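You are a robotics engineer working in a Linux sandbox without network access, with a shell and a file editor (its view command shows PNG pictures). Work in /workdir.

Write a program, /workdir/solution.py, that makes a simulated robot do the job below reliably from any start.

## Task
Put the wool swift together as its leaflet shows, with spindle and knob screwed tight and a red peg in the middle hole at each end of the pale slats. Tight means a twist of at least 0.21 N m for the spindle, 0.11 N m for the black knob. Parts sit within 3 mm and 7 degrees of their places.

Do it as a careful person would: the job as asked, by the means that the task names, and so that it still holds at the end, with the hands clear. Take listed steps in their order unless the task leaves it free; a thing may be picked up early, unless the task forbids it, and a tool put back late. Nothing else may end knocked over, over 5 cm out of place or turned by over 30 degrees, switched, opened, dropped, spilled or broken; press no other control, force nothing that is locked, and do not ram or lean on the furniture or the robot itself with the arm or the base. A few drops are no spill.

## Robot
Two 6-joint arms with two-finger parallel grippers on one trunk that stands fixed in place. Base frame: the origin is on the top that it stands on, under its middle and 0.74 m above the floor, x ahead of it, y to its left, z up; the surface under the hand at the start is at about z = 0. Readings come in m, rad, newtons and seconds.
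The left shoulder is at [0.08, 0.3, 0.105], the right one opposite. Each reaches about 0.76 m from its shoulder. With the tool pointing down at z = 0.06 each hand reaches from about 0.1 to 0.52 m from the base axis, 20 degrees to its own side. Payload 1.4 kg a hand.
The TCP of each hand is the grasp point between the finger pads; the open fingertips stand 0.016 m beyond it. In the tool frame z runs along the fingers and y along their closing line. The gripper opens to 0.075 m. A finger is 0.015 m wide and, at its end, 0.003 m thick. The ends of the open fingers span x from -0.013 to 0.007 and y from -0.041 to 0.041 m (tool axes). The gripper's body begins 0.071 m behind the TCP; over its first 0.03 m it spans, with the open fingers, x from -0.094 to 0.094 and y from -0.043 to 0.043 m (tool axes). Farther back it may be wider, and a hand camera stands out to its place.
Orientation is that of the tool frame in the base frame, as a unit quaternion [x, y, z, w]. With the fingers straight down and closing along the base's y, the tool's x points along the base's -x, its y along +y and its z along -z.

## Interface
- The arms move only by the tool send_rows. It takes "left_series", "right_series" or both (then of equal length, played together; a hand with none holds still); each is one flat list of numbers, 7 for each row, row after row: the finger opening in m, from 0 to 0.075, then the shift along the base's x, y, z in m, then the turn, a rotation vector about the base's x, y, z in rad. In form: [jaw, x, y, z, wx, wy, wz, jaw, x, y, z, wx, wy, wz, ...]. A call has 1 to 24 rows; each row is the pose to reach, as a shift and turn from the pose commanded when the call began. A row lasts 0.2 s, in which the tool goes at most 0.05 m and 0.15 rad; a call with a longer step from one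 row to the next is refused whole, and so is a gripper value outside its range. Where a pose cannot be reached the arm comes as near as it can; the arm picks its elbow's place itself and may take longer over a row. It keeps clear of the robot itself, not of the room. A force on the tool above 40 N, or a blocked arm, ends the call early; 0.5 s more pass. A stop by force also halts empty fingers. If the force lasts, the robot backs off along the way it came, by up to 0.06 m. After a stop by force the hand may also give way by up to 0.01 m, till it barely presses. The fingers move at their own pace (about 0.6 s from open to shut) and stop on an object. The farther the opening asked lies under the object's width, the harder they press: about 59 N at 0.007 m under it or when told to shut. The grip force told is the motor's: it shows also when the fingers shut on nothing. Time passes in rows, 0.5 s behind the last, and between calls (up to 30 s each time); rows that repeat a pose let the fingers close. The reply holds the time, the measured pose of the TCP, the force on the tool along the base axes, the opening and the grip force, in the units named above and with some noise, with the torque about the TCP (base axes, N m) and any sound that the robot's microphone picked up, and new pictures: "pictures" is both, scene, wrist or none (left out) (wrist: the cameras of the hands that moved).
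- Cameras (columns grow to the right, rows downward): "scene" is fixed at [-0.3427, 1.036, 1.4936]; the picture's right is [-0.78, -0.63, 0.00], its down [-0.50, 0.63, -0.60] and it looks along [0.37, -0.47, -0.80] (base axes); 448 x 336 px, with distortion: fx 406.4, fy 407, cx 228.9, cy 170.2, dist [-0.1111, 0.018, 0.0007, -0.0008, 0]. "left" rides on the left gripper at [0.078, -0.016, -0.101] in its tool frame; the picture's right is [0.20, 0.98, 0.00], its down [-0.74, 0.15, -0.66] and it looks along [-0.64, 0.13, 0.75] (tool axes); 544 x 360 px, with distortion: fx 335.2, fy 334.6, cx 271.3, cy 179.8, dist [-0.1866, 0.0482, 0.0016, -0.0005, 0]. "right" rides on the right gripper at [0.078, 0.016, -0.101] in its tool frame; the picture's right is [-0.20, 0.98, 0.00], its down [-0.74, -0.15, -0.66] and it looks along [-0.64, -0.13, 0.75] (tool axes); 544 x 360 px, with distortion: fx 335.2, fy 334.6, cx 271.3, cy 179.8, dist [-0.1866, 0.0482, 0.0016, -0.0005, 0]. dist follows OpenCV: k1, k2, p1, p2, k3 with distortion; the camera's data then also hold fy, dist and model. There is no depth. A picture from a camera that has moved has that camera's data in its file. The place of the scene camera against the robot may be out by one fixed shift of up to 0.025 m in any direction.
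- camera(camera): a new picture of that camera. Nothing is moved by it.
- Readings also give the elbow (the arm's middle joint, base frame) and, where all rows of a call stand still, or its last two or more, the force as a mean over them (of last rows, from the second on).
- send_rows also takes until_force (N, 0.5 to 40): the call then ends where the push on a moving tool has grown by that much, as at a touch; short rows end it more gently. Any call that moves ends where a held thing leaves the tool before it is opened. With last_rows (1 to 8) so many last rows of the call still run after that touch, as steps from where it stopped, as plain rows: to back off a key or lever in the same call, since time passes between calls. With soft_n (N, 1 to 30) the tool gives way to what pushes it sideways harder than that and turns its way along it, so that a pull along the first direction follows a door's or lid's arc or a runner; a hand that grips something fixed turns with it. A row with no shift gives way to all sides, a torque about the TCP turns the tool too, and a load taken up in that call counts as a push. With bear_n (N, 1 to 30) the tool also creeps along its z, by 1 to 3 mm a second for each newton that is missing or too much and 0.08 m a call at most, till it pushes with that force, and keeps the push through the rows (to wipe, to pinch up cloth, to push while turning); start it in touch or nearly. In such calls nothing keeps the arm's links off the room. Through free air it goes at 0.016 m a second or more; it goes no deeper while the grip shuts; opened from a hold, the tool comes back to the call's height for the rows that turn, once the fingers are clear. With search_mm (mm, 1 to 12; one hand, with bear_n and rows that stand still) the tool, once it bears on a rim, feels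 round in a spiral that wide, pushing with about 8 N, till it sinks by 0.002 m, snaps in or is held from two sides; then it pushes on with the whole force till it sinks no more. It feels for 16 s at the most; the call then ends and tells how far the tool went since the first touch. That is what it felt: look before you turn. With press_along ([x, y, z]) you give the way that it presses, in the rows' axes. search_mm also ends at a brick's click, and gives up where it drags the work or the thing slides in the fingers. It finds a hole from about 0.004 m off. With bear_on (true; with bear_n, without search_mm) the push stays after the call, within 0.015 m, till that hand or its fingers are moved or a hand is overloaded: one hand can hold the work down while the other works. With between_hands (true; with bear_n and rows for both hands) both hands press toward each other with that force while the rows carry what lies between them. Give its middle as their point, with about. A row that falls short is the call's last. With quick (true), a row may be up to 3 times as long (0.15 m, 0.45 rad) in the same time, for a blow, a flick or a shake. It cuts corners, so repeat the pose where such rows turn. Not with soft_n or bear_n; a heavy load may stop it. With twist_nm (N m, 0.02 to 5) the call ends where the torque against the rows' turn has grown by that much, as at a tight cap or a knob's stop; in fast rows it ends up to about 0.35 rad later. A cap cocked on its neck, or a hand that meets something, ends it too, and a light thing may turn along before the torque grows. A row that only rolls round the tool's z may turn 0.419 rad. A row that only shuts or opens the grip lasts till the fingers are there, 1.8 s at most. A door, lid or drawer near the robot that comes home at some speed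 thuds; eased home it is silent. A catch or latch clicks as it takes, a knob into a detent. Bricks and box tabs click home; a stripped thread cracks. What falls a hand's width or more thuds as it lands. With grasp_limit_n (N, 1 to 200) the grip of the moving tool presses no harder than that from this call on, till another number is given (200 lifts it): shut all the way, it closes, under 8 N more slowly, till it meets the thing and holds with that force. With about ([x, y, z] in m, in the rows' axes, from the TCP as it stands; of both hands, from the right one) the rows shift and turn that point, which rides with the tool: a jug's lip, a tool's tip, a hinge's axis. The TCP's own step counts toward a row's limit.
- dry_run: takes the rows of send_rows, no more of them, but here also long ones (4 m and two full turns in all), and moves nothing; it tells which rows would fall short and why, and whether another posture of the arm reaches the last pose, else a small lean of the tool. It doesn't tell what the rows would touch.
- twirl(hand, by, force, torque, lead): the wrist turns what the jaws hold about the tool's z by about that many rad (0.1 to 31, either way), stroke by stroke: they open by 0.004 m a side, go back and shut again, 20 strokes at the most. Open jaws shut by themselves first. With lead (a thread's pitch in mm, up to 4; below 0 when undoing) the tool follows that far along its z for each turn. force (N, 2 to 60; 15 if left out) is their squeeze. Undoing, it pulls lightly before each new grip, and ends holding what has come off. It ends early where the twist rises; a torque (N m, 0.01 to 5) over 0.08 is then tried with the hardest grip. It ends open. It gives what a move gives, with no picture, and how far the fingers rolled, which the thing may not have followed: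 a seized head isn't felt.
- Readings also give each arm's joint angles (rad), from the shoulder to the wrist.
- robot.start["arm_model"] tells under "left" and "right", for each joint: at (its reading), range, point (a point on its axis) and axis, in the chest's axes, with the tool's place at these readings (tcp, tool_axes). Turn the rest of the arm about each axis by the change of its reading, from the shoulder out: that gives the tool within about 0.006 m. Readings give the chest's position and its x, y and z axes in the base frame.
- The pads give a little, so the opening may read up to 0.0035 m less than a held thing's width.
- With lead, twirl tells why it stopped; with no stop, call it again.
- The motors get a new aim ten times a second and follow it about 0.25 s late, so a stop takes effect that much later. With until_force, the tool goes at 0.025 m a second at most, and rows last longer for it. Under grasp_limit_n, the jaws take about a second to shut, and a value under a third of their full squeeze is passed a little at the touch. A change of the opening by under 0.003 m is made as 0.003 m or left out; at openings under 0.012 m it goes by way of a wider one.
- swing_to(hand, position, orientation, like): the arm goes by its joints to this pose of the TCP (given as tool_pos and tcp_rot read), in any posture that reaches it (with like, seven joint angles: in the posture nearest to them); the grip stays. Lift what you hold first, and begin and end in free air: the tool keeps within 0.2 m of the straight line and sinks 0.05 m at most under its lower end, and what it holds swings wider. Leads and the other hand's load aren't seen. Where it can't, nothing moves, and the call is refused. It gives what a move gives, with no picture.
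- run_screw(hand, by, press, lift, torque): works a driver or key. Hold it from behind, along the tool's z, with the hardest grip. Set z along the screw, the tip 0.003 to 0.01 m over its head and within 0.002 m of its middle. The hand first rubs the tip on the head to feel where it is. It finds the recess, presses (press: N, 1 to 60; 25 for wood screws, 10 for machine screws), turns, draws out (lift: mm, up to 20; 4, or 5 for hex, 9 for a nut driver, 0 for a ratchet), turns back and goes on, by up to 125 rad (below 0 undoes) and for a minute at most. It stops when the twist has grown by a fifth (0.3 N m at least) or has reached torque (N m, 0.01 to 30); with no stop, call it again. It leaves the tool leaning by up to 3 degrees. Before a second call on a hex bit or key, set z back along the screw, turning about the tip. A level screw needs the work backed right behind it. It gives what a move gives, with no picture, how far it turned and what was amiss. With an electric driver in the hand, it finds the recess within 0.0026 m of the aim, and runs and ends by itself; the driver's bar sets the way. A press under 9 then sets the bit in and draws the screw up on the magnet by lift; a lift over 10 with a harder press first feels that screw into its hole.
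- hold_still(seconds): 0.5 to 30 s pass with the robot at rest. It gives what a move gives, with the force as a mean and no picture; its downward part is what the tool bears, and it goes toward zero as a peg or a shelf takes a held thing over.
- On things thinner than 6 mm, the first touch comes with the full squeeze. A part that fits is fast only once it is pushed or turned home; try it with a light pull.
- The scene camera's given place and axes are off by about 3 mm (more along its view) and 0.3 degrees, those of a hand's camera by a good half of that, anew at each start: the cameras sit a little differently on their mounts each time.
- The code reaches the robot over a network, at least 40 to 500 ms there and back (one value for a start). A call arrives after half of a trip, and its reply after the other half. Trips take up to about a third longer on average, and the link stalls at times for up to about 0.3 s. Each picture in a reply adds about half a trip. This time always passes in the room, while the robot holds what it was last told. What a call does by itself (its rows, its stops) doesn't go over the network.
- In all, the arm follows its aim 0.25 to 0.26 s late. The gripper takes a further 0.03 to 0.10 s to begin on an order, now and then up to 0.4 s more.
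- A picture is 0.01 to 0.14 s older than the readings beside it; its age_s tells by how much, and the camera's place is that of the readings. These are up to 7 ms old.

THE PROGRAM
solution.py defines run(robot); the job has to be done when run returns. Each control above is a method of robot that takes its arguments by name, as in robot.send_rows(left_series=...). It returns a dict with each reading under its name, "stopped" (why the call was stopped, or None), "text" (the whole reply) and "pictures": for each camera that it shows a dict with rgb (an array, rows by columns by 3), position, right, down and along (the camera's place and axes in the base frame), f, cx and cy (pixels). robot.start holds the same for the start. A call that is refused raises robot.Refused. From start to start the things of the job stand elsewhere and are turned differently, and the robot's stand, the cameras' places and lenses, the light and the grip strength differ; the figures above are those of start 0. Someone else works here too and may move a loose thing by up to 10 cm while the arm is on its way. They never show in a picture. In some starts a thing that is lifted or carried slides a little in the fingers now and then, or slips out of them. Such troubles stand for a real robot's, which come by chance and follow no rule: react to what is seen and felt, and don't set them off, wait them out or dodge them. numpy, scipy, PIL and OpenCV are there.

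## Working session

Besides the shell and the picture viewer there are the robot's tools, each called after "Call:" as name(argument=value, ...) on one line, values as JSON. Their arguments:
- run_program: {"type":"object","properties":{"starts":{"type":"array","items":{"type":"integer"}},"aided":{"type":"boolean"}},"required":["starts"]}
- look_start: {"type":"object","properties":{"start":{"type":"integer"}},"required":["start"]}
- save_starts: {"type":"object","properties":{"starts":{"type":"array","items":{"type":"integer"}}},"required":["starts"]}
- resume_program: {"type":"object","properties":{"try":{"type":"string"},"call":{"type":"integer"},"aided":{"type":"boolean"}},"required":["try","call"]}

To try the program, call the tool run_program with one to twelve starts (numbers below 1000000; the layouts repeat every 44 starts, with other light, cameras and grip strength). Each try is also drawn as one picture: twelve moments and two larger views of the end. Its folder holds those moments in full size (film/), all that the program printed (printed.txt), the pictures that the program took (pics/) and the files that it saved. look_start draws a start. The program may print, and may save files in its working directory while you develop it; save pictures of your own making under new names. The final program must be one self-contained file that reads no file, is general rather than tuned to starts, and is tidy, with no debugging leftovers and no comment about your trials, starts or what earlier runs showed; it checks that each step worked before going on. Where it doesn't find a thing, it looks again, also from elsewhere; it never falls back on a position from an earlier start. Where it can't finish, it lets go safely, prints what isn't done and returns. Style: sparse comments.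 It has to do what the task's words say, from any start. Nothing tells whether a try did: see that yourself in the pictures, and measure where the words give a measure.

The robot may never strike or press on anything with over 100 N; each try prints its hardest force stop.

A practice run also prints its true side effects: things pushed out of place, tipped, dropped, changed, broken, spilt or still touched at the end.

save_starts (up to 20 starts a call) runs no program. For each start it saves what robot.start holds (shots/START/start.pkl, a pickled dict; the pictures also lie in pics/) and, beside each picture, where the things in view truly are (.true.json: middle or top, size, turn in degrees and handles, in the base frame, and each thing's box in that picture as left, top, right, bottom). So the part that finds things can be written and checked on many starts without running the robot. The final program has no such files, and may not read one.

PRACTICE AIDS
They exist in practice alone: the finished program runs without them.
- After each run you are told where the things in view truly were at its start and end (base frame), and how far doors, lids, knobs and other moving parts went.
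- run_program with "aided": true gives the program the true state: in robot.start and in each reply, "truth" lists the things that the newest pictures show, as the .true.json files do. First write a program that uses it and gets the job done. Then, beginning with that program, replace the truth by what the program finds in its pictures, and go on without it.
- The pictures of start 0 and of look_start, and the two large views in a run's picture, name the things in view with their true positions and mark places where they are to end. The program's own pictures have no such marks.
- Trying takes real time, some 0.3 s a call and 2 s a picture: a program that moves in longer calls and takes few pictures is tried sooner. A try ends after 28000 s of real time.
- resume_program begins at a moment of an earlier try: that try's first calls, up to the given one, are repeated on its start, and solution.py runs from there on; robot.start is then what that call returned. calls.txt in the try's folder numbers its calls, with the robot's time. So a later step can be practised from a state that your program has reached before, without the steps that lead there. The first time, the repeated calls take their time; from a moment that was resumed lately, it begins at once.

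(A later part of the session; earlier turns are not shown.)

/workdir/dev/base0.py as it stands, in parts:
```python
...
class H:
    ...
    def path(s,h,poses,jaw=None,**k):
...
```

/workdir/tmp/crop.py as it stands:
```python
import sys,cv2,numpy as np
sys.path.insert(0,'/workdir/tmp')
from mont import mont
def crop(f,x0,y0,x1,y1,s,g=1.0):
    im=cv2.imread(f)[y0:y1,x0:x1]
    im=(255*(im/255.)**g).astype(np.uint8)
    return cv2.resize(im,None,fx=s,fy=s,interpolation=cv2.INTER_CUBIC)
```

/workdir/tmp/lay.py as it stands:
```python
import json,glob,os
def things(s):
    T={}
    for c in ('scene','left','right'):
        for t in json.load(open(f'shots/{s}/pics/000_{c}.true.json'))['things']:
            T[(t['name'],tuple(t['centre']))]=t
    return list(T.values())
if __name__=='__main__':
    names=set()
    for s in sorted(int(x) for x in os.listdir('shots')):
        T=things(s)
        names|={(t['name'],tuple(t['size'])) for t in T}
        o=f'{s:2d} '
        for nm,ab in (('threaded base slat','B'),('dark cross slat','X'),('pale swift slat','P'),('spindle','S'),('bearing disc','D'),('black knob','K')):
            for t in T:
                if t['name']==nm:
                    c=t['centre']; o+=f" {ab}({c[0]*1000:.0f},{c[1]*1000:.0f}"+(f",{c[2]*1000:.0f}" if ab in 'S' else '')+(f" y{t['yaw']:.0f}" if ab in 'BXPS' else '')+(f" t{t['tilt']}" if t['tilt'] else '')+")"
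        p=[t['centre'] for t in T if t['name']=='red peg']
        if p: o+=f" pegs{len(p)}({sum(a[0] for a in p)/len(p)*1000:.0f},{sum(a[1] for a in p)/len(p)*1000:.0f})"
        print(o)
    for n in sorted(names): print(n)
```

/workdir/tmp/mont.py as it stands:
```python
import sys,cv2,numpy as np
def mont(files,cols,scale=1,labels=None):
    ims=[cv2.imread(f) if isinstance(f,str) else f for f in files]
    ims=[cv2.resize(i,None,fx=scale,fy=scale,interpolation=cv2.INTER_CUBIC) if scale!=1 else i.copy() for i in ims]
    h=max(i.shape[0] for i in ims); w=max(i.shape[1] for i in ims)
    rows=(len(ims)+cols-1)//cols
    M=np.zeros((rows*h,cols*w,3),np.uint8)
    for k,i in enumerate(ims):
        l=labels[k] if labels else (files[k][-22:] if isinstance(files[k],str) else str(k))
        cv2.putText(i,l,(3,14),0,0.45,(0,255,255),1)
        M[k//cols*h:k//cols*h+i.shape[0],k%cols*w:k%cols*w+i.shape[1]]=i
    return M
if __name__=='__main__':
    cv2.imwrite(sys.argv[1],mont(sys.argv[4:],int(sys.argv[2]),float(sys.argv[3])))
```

View /workdir/tmp/a.png

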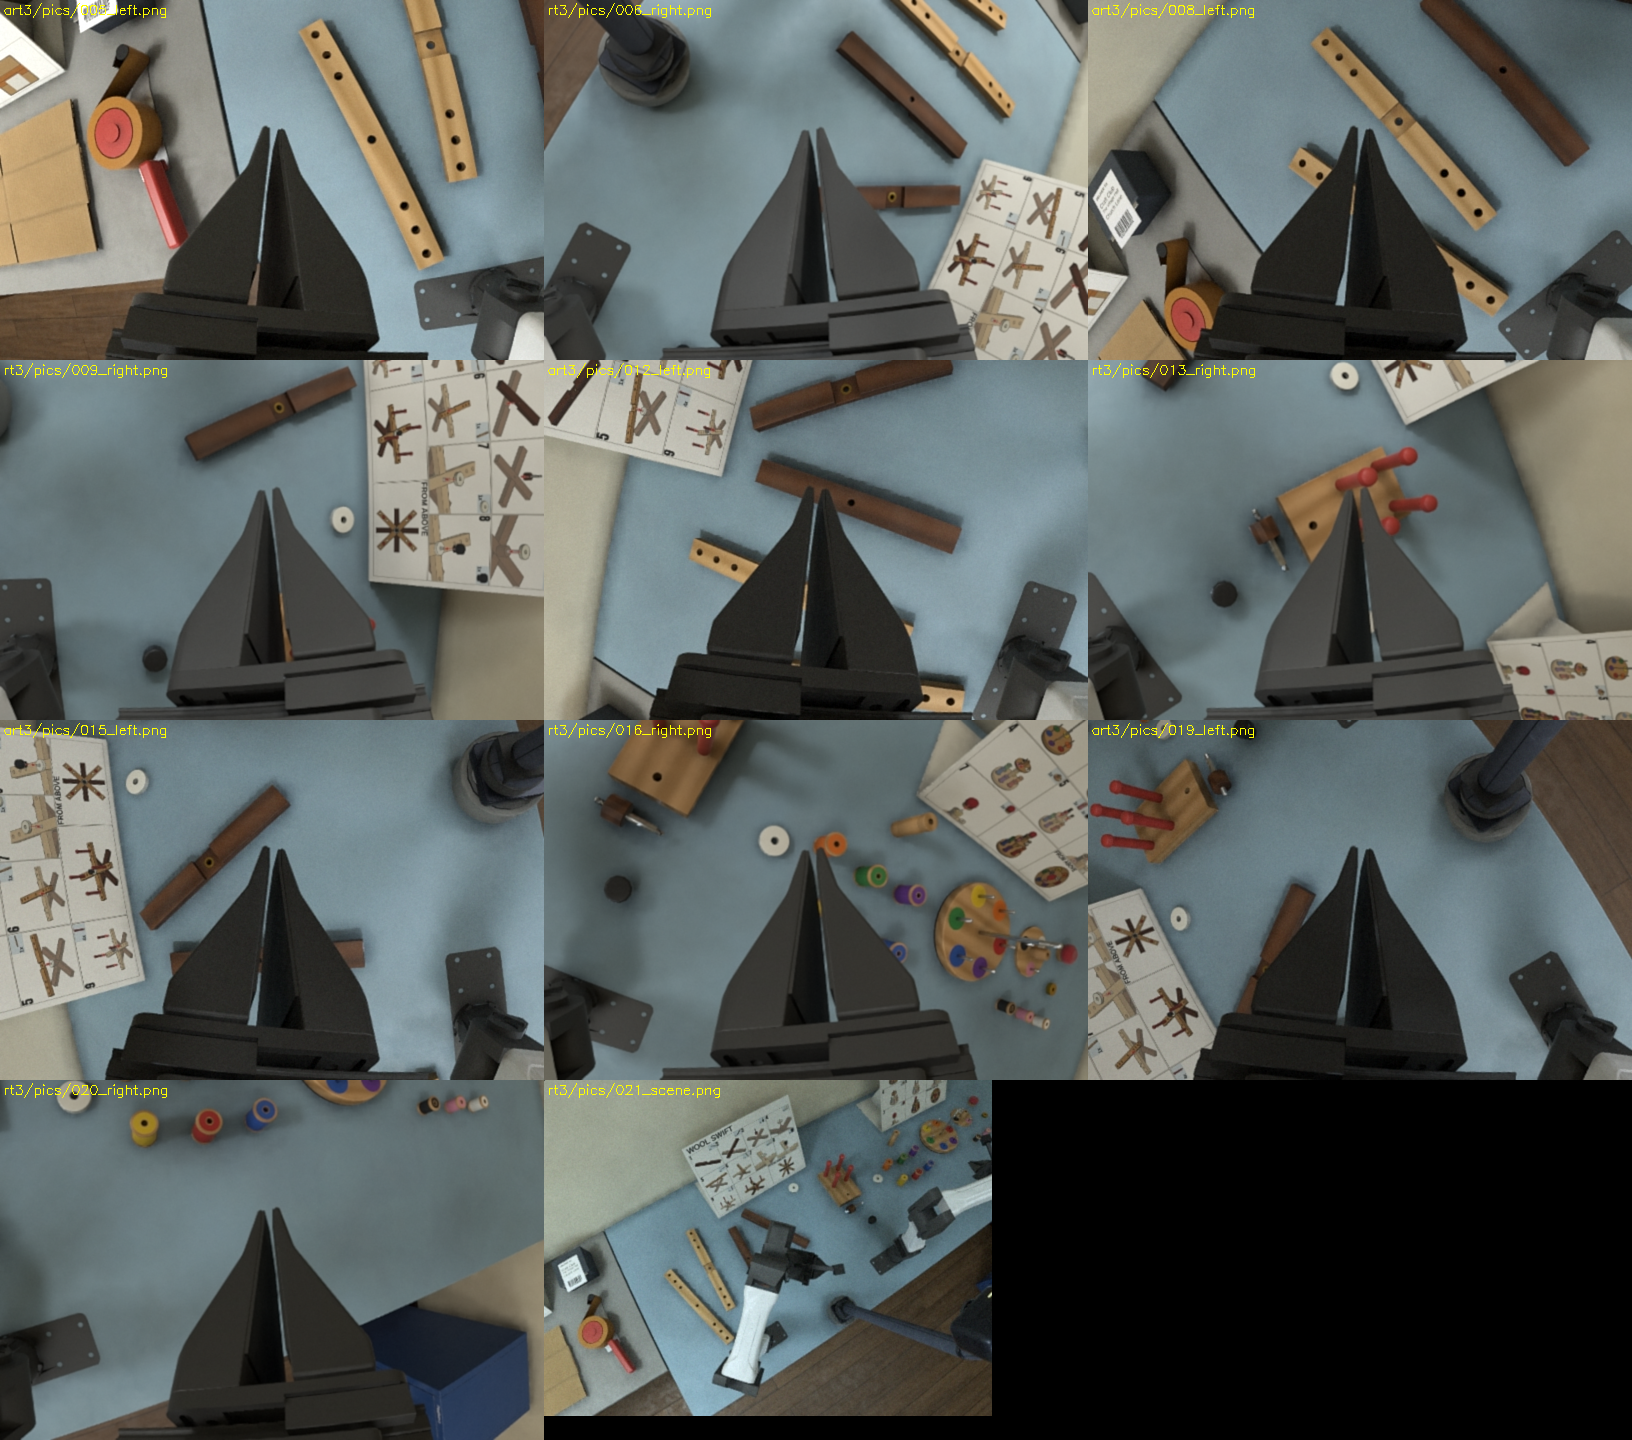

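```bash
cd /workdir && f=""; for s in 9 11 16 20 21 25 27 38 40; do f="$f $(ls runs/010_start$s/pics/*.png | tail -11 | sed -n '3p;7p;6p;8p')"; done; python3 tmp/mont.py tmp/a.png 4 0.62 $f && echo ok
```

```text
ok
```

View /workdir/tmp/a.png

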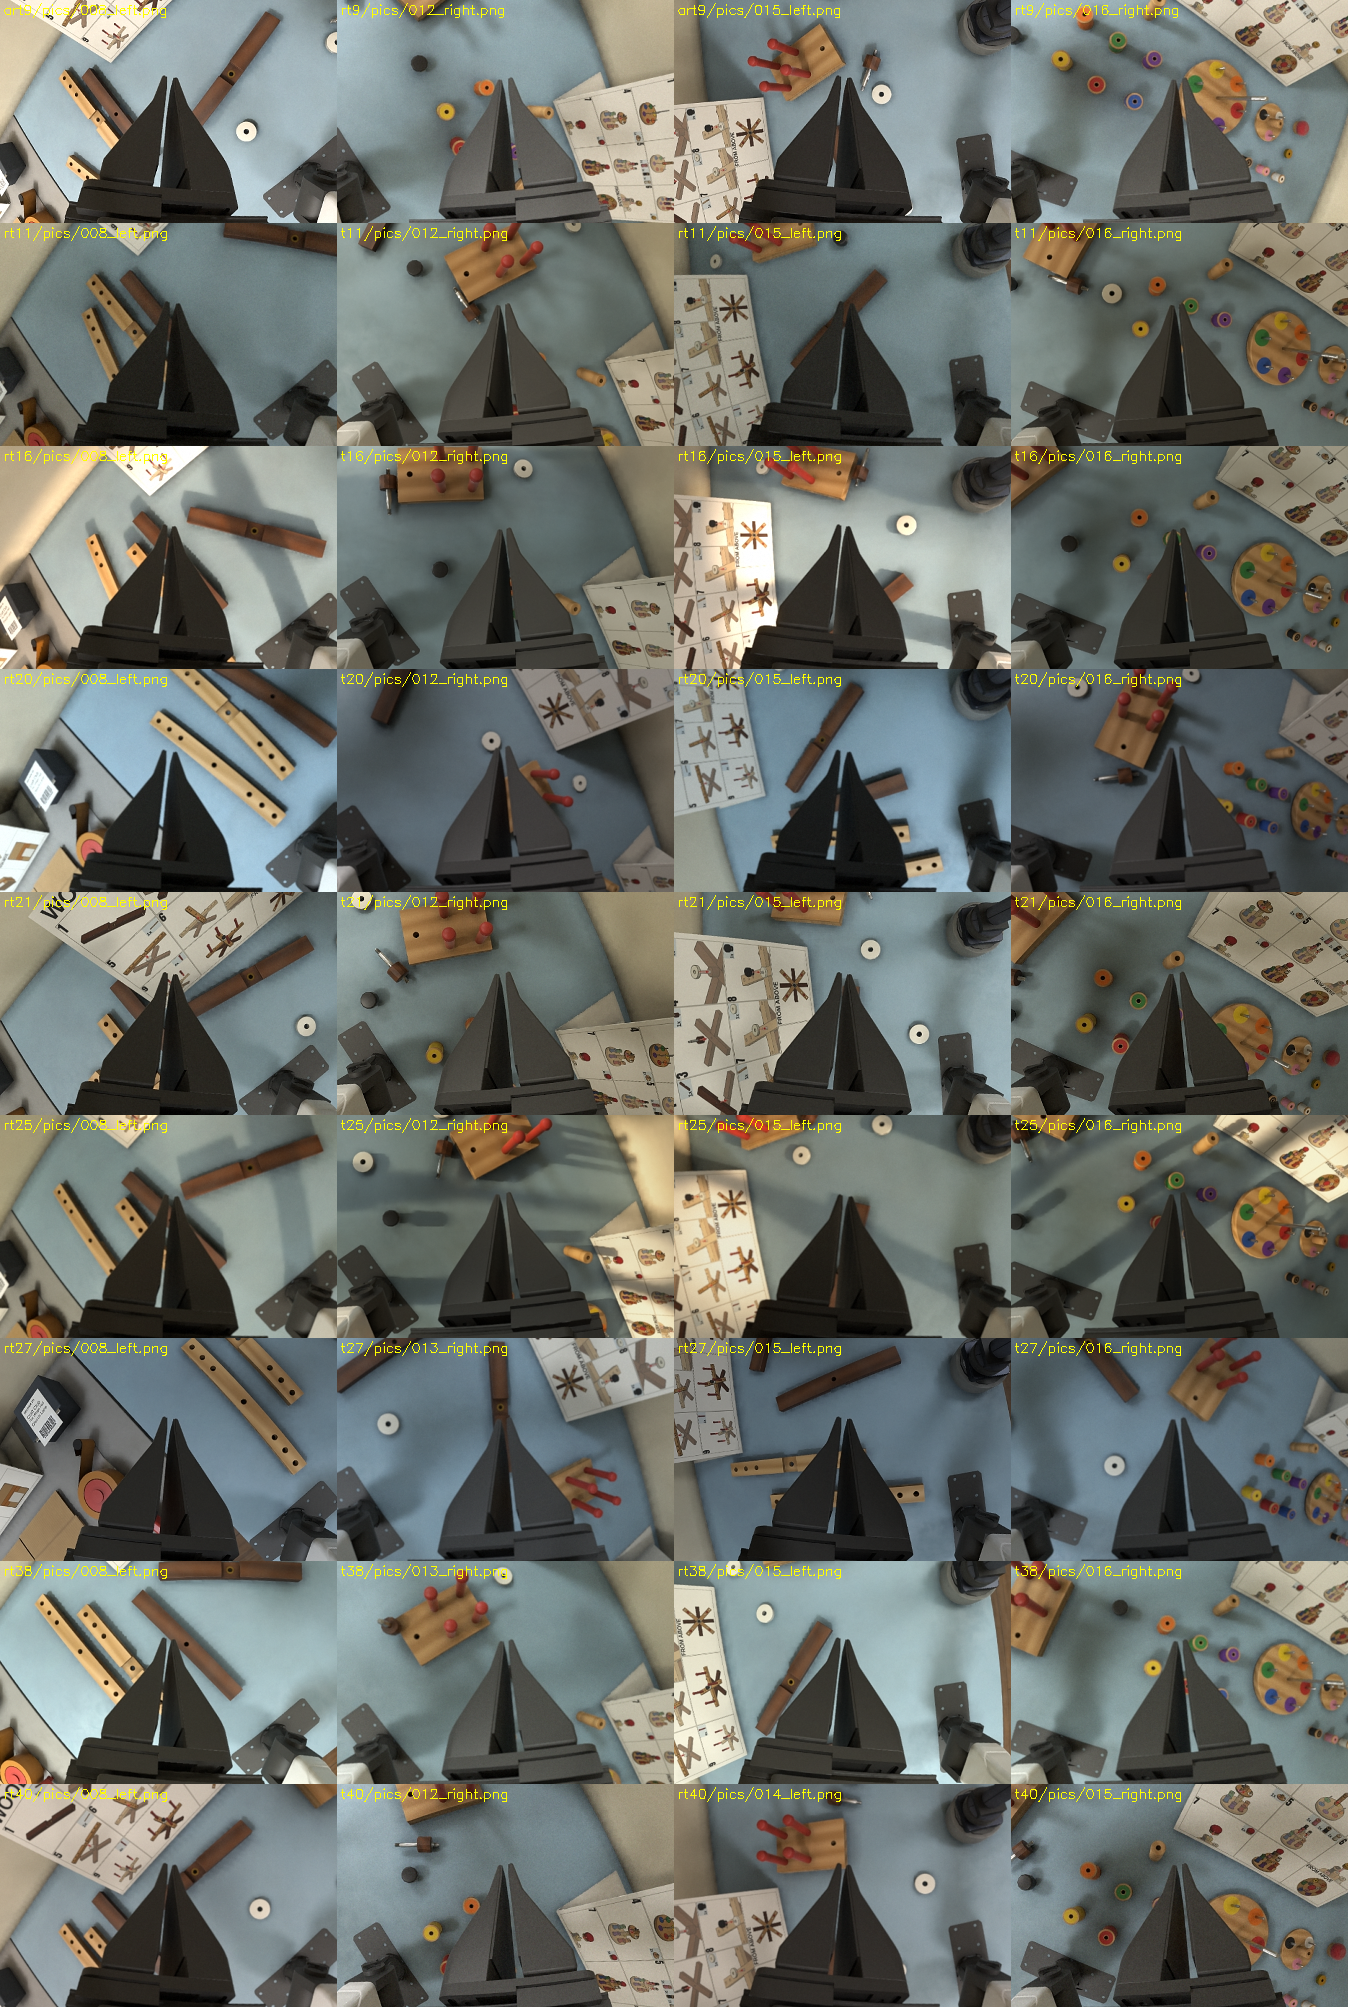

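```bash
cd /workdir && cat tmp/errmod.py | head -70; ls runs/006_start0/pics/*.png | tr '\n' ' '; cat runs/010_start3/pics/005_left.json; python3 - <<'E'
import pickle
L=pickle.load(open('runs/010_start3/log.pkl','rb'))
for n,k,r in L[3:6]:
    print(n,{a:b for a,b in r.items() if a not in('text',) and not a.startswith('right')})
print(L[3][2]['text'])
E
```

```text
import sys; sys.path[:0]=['/workdir/dev','/workdir/tmp']
from vis0 import *
from scipy.optimize import minimize
def frames(h,q):
    F=[]; T=pose([0.06,0.3*SIDE[h],0.06]); F.append(T)
    T=T@pose(R=rz(q[0]))@pose([0.02,0,0.045]); F.append(T)
    T=T@pose(R=ry(q[1]))@pose([0,0,0.264]); F.append(T)
    T=T@pose(R=ry(q[2]))@pose([0.245,0,0.06]); F.append(T)
    T=T@pose(R=ry(q[3]))@pose([0,0,-0.074]); F.append(T)
    T=T@pose(R=rx(q[4])); F.append(T)
    T=T@pose(R=rz(q[5]))@pose(R=DOWN)@pose([0.044,0,0.1663]); F.append(T)
    return F
AX=[Z,Y,Y,Y,X,Z]
def feats(h,q,C,dirs):
    F=frames(h,q); Ci=inv(C)
    def rot(T,a): T=Ci@T; w=T[:3,:3]@a; return np.r_[np.cross(T[:3,3],w),w]
    def tr(T,a): return np.r_[(Ci@T)[:3,:3]@a,0,0,0]
    S=[rot(F[i],AX[i]) for i in range(6)]
    ms=[(1.0,(F[1][:3,3]+F[2][:3,3])/2,1),(1.0,(F[2][:3,3]+F[3][:3,3])/2,2),(.45,F[3][:3,3]*.4+F[4][:3,3]*.6,3),(.4,apply(F[5],[0,0,-0.03]),4),(.6,apply(F[6],[-0.03,0,-0.09]),5)]
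    M=[sum(np.cross(p-F[i][:3,3],[0,0,-9.8*m]) for m,p,k in ms if k>=i) for i in range(6)]
    tau=[M[i]@F[i][:3,:3]@AX[i] for i in range(6)]
    G={}
    G['off']=S
    G['gain']=[S[i]*q[i] for i in range(6)]
    G['sin1']=[S[i]*f(q[i]) for i in range(6) for f in (np.sin,np.cos)]
    G['sin2']=[S[i]*f(2*q[i]) for i in range(6) for f in (np.sin,np.cos)]
    G['grav']=[S[i]*tau[i] for i in range(1,3)]
    G['gravw']=[S[i]*tau[i] for i in range(3,6)]
    G['gsign']=[S[i]*np.tanh(tau[i]/0.03) for i in range(3,6)]
    for i in range(6): G[f'dir{i}']=[S[i]*dirs[i]]
    G['baserot']=[rot(F[0],a) for a in (X,Y)]
    G['basetr']=[tr(F[0],a) for a in (X,Y,Z)]
    G['linkrot']=[rot(F[i],a) for i in range(1,6) for a in (X,Y,Z) if a@AX[i]==0]
    G['linktr']=[tr(F[i],a) for i in range(1,6) for a in (X,Y,Z)]
    G['toolrot']=[rot(F[6],a) for a in (X,Y,Z)]
    G['worldrot']=[rot(pose(F[6][:3,3]),a) for a in (X,Y,Z)]
    G['camrot']=[rot(C,a) for a in (X,Y,Z)]
    G['camtr']=[tr(C,a) for a in (X,Y,Z)]
    return {k:np.array(v).T for k,v in G.items()},np.array(S).T
if __name__=='__main__':
    sets=[]
    for run in sys.argv[1:]:
      D=pickle.load(open(run+'/cams.pkl','rb')); L=pickle.load(open(run+'/log.pkl','rb'))
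      for hh in SIDE:
        rows=[]
        for j,h,r,C,Ct,I in D:
            y=untwist(inv(C)@Ct)
            if h!=hh or np.linalg.norm(y[3:])>0.14: continue
            q=angles(h,r[h+'_joint angles']); dirs=np.zeros(6)
            for n,k,r0 in L[j::-1]:
                if h+'_joint angles' in r0:
                    d=q-angles(h,r0[h+'_joint angles']); dirs=np.where((dirs==0)&(abs(d)>0.004),np.sign(d),dirs)
            G,S=feats(h,q,C,dirs); rows.append((G,S,y,np.linalg.inv(I),j))
        if rows: sets.append(rows)
    names=list(sets[0][0][0]); from scipy.linalg import block_diag
    pre=[]
    for rows in sets:
        A={k:np.vstack([r[0][k] for r in rows]) for k in names}; y=np.concatenate([r[2] for r in rows])
        Ks=[A[k]@A[k].T for k in names]+[block_diag(*[r[3] for r in rows])]+[block_diag(*[np.outer(r[1][:,i],r[1][:,i]) for r in rows]) for i in range(6)]+[np.diag(np.tile([1,1,1,0,0,0.],len(rows))),np.diag(np.tile([0,0,0,1,1,1.],len(rows)))]
        pre.append((A,y,np.array(Ks)))
    nn=names+['meas']+[f'n{i}' for i in range(6)]+['ntr','nrot']
    def nll(ls):
        f=0;g=0
        for A,y,Ks in pre:
            K=np.tensordot(np.exp(2*ls),Ks,1); Ki=np.linalg.inv(K); a=Ki@y
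            f+=.5*(y@a+np.linalg.slogdet(K)[1]); g=g+np.tensordot(Ks,Ki-np.outer(a,a),2)*np.exp(2*ls)
        return f,g
    x0=np.log([1 if n=='meas' else 0.002 for n in nn]); res=minimize(nll,x0,jac=True,method='L-BFGS-B',bounds=[(-12,3)]*len(nn))
    print(res.fun,{n:round(float(np.exp(v))*1000,2) for n,v in zip(nn,res.x) if np.exp(v)>5e-5})
    for A,y,Ks in pre:
runs/006_start0/pics/000_left.png runs/006_start0/pics/000_right.png runs/006_start0/pics/000_scene.png runs/006_start0/pics/003_right.png runs/006_start0/pics/006_right.png runs/006_start0/pics/008_right.png runs/006_start0/pics/010_right.png runs/006_start0/pics/013_right.png runs/006_start0/pics/017_right.png runs/006_start0/pics/022_right.png runs/006_start0/pics/025_right.png runs/006_start0/pics/029_left.png runs/006_start0/pics/031_left.png runs/006_start0/pics/034_left.png runs/006_start0/pics/036_left.png runs/006_start0/pics/038_left.png {"position": [0.2639, 0.4101, 0.4326], "right": [-0.2599, -0.9222, -0.2863], "down": [-0.9656, 0.251, 0.0685], "along": [0.0088, 0.2942, -0.9557], "f": 335.2, "cx": 271.3, "cy": 179.8, "fy": 334.6, "dist": [-0.1866, 0.0482, 0.0016, -0.0005, 0], "model": "radial", "age_s": 0.04}send_rows {'stopped': None, 'time_s': 7.3, 'left_tool_pos': [0.2707, 0.4459, 0.3084], 'left_tcp_rot': [0.899, -0.275, 0.314, -0.13], 'left_wrist_force': [0.8, 0.0, 0.3], 'left_wrist_torque': [0.1, 0.04, 0.0], 'left_finger_gap': 0.0033, 'left_grasp_force': 0.0, 'left_joint angles': [-1.129, -0.34, 0.0, 1.614, 1.463, 0.99, 1.543], 'left_elbow': [0.0313, 0.2391, 0.3538], "left joints allow a turn about the tool's z of": [4.014, -0.349], 'chest position': [0.0001, -0.0, 0.1051], 'chest axes': [[1.0, 0.0, 0.0], [0.0, 1.0, 0.0], [0.0, 0.0, 1.0]], 'pictures': {}}
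camera {'stopped': None, 'taken': '', 'pictures': {'left': {'position': array([0.2639, 0.4101, 0.4326]), 'right': array([-0.2599, -0.9222, -0.2863]), 'down': array([-0.9656,  0.251 ,  0.0685]), 'along': array([ 0.0088,  0.2942, -0.9557]), 'f': 335.2, 'cx': 271.3, 'cy': 179.8, 'fy': 334.6, 'dist': array([-0.1866,  0.0482,  0.0016, -0.0005,  0.    ]), 'model': 'radial', 'age_s': 0.04}}}
camera {'stopped': None, 'taken': '', 'pictures': {'right': {'position': array([ 0.1139, -0.0783,  0.4325]), 'right': array([0.8287, 0.4852, 0.2791]), 'down': array([ 0.4859, -0.8711,  0.0717]), 'along': array([ 0.2779,  0.0762, -0.9576]), 'f': 335.2, 'cx': 271.3, 'cy': 179.8, 'fy': 334.6, 'dist': array([-0.1866,  0.0482,  0.0016, -0.0005,  0.    ]), 'model': 'radial', 'age_s': 0.032}}}
time_s: 7.3
left_tool_pos: [0.2707, 0.4459, 0.3084]
left_tcp_rot: [0.899, -0.275, 0.314, -0.13]
left_wrist_force: [0.8, 0.0, 0.3]
left_wrist_torque: [0.1, 0.04, 0.0]
left_finger_gap: 0.0033
left_grasp_force: 0.0
left_joint angles: [-1.129, -0.34, 0.0, 1.614, 1.463, 0.99, 1.543]
left_elbow: [0.0313, 0.2391, 0.3538]
right_tool_pos: [0.1467, -0.0632, 0.3082]
right_tcp_rot: [0.335, 0.88, 0.291, -0.172]
right_wrist_force: [1.2, 0.2, 2.0]
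right_wrist_torque: [-0.03, 0.0, 0.03]
right_finger_gap: 0.0033
right_grasp_force: 0.2
right_joint angles: [0.684, -0.342, 0.0, 1.613, 1.485, 0.984, 1.529]
right_elbow: [0.0072, -0.3429, 0.3541]
left joints allow a turn about the tool's z of: [4.014, -0.349]
right joints allow a turn about the tool's z of: [0.349, -4.014]
chest position: [0.0001, -0.0, 0.1051]
chest axes: [[1.0, 0.0, 0.0], [0.0, 1.0, 0.0], [0.0, 0.0, 1.0]]
```

```bash
cd /workdir && python3 tmp/mont.py tmp/a.png 3 1 runs/006_start0/pics/{003,006,008,010,013,017,022,025}_right.png runs/006_start0/pics/029_left.png && python3 - <<'E'
import sys; sys.path.insert(0,'tmp')
from lay import things
for t in things(0): print({k:v for k,v in t.items() if k in ('name','centre','size','yaw','tilt')})
E
```

```text
{'name': 'threaded base slat', 'centre': [0.362, 0.272, 0.009], 'size': [0.28, 0.034, 0.018], 'yaw': 159.0, 'tilt': 0}
{'name': 'dark cross slat', 'centre': [0.286, 0.388, 0.009], 'size': [0.28, 0.034, 0.018], 'yaw': 177.0, 'tilt': 180}
{'name': 'pale swift slat', 'centre': [0.475, 0.51, 0.009], 'size': [0.34, 0.034, 0.018], 'yaw': -178.0, 'tilt': 0}
{'name': 'pale swift slat', 'centre': [0.305, 0.602, 0.009], 'size': [0.34, 0.034, 0.018], 'yaw': -172.0, 'tilt': 180}
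{'name': 'red peg', 'centre': [0.423, -0.024, 0.065], 'size': [0.022, 0.022, 0.11], 'yaw': 93.0, 'tilt': 0}
{'name': 'red peg', 'centre': [0.48, -0.021, 0.065], 'size': [0.022, 0.022, 0.11], 'yaw': 93.0, 'tilt': 0}
{'name': 'red peg', 'centre': [0.426, -0.084, 0.065], 'size': [0.022, 0.022, 0.11], 'yaw': 93.0, 'tilt': 0}
{'name': 'red peg', 'centre': [0.483, -0.081, 0.065], 'size': [0.022, 0.022, 0.11], 'yaw': 93.0, 'tilt': 0}
{'name': 'bearing disc', 'centre': [0.407, -0.242, 0.005], 'size': [0.04, 0.04, 0.009], 'yaw': -151.0, 'tilt': 0}
{'name': 'spindle', 'centre': [0.294, -0.077, 0.016], 'size': [0.032, 0.032, 0.088], 'yaw': 180.0, 'tilt': 90}
{'name': 'black knob', 'centre': [0.073, -0.111, 0.014], 'size': [0.032, 0.032, 0.028], 'yaw': 82.0, 'tilt': 0}
{'name': 'orange cotton reel', 'centre': [0.378, -0.32, 0.023], 'size': [0.032, 0.032, 0.045], 'yaw': 90.0, 'tilt': 0}
{'name': 'green cotton reel', 'centre': [0.368, -0.395, 0.023], 'size': [0.032, 0.032, 0.045], 'yaw': 90.0, 'tilt': 0}
{'name': 'yellow cotton reel', 'centre': [0.288, -0.325, 0.023], 'size': [0.032, 0.032, 0.045], 'yaw': 90.0, 'tilt': 0}
{'name': 'turned column', 'centre': [0.463, -0.42, 0.04], 'size': [0.026, 0.026, 0.08], 'yaw': 90.0, 'tilt': 0}
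{'name': 'red cotton reel', 'centre': [0.278, -0.4, 0.023], 'size': [0.032, 0.032, 0.045], 'yaw': 90.0, 'tilt': 0}
```

View /workdir/tmp/a.png

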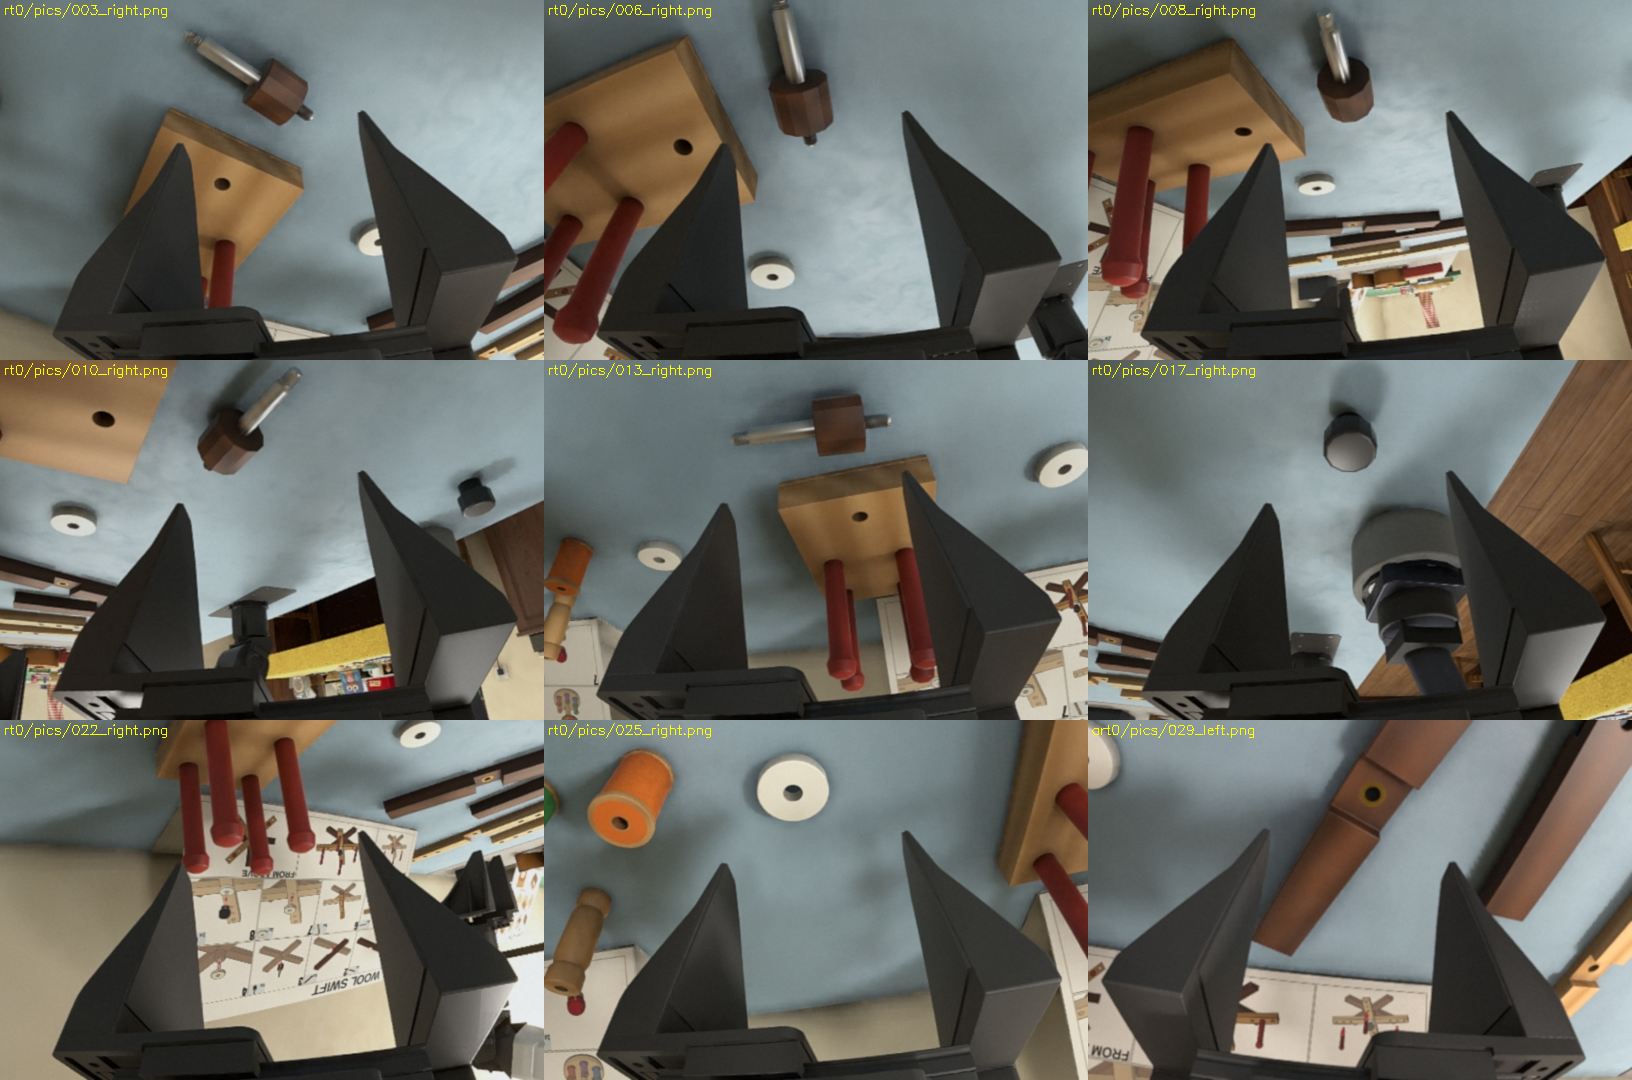

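```bash
cd /workdir && python3 - <<'E'
import sys; sys.path.insert(0,'tmp')
from crop import *
d='runs/006_start0/pics/'
ims=[crop(d+'013_right.png',180,20,360,140,4,.7),crop(d+'010_right.png',440,100,530,160,8,.6),crop(d+'017_right.png',200,35,335,125,5.33,.6),
     crop(d+'008_right.png',0,120,180,300,2.66,.7),crop(d+'013_right.png',260,180,410,340,3,.7),crop(d+'003_right.png',170,20,335,130,4.36,.7)]
cv2.imwrite('tmp/a.png',mont(ims,2))
E
```

```text
(no output)
```

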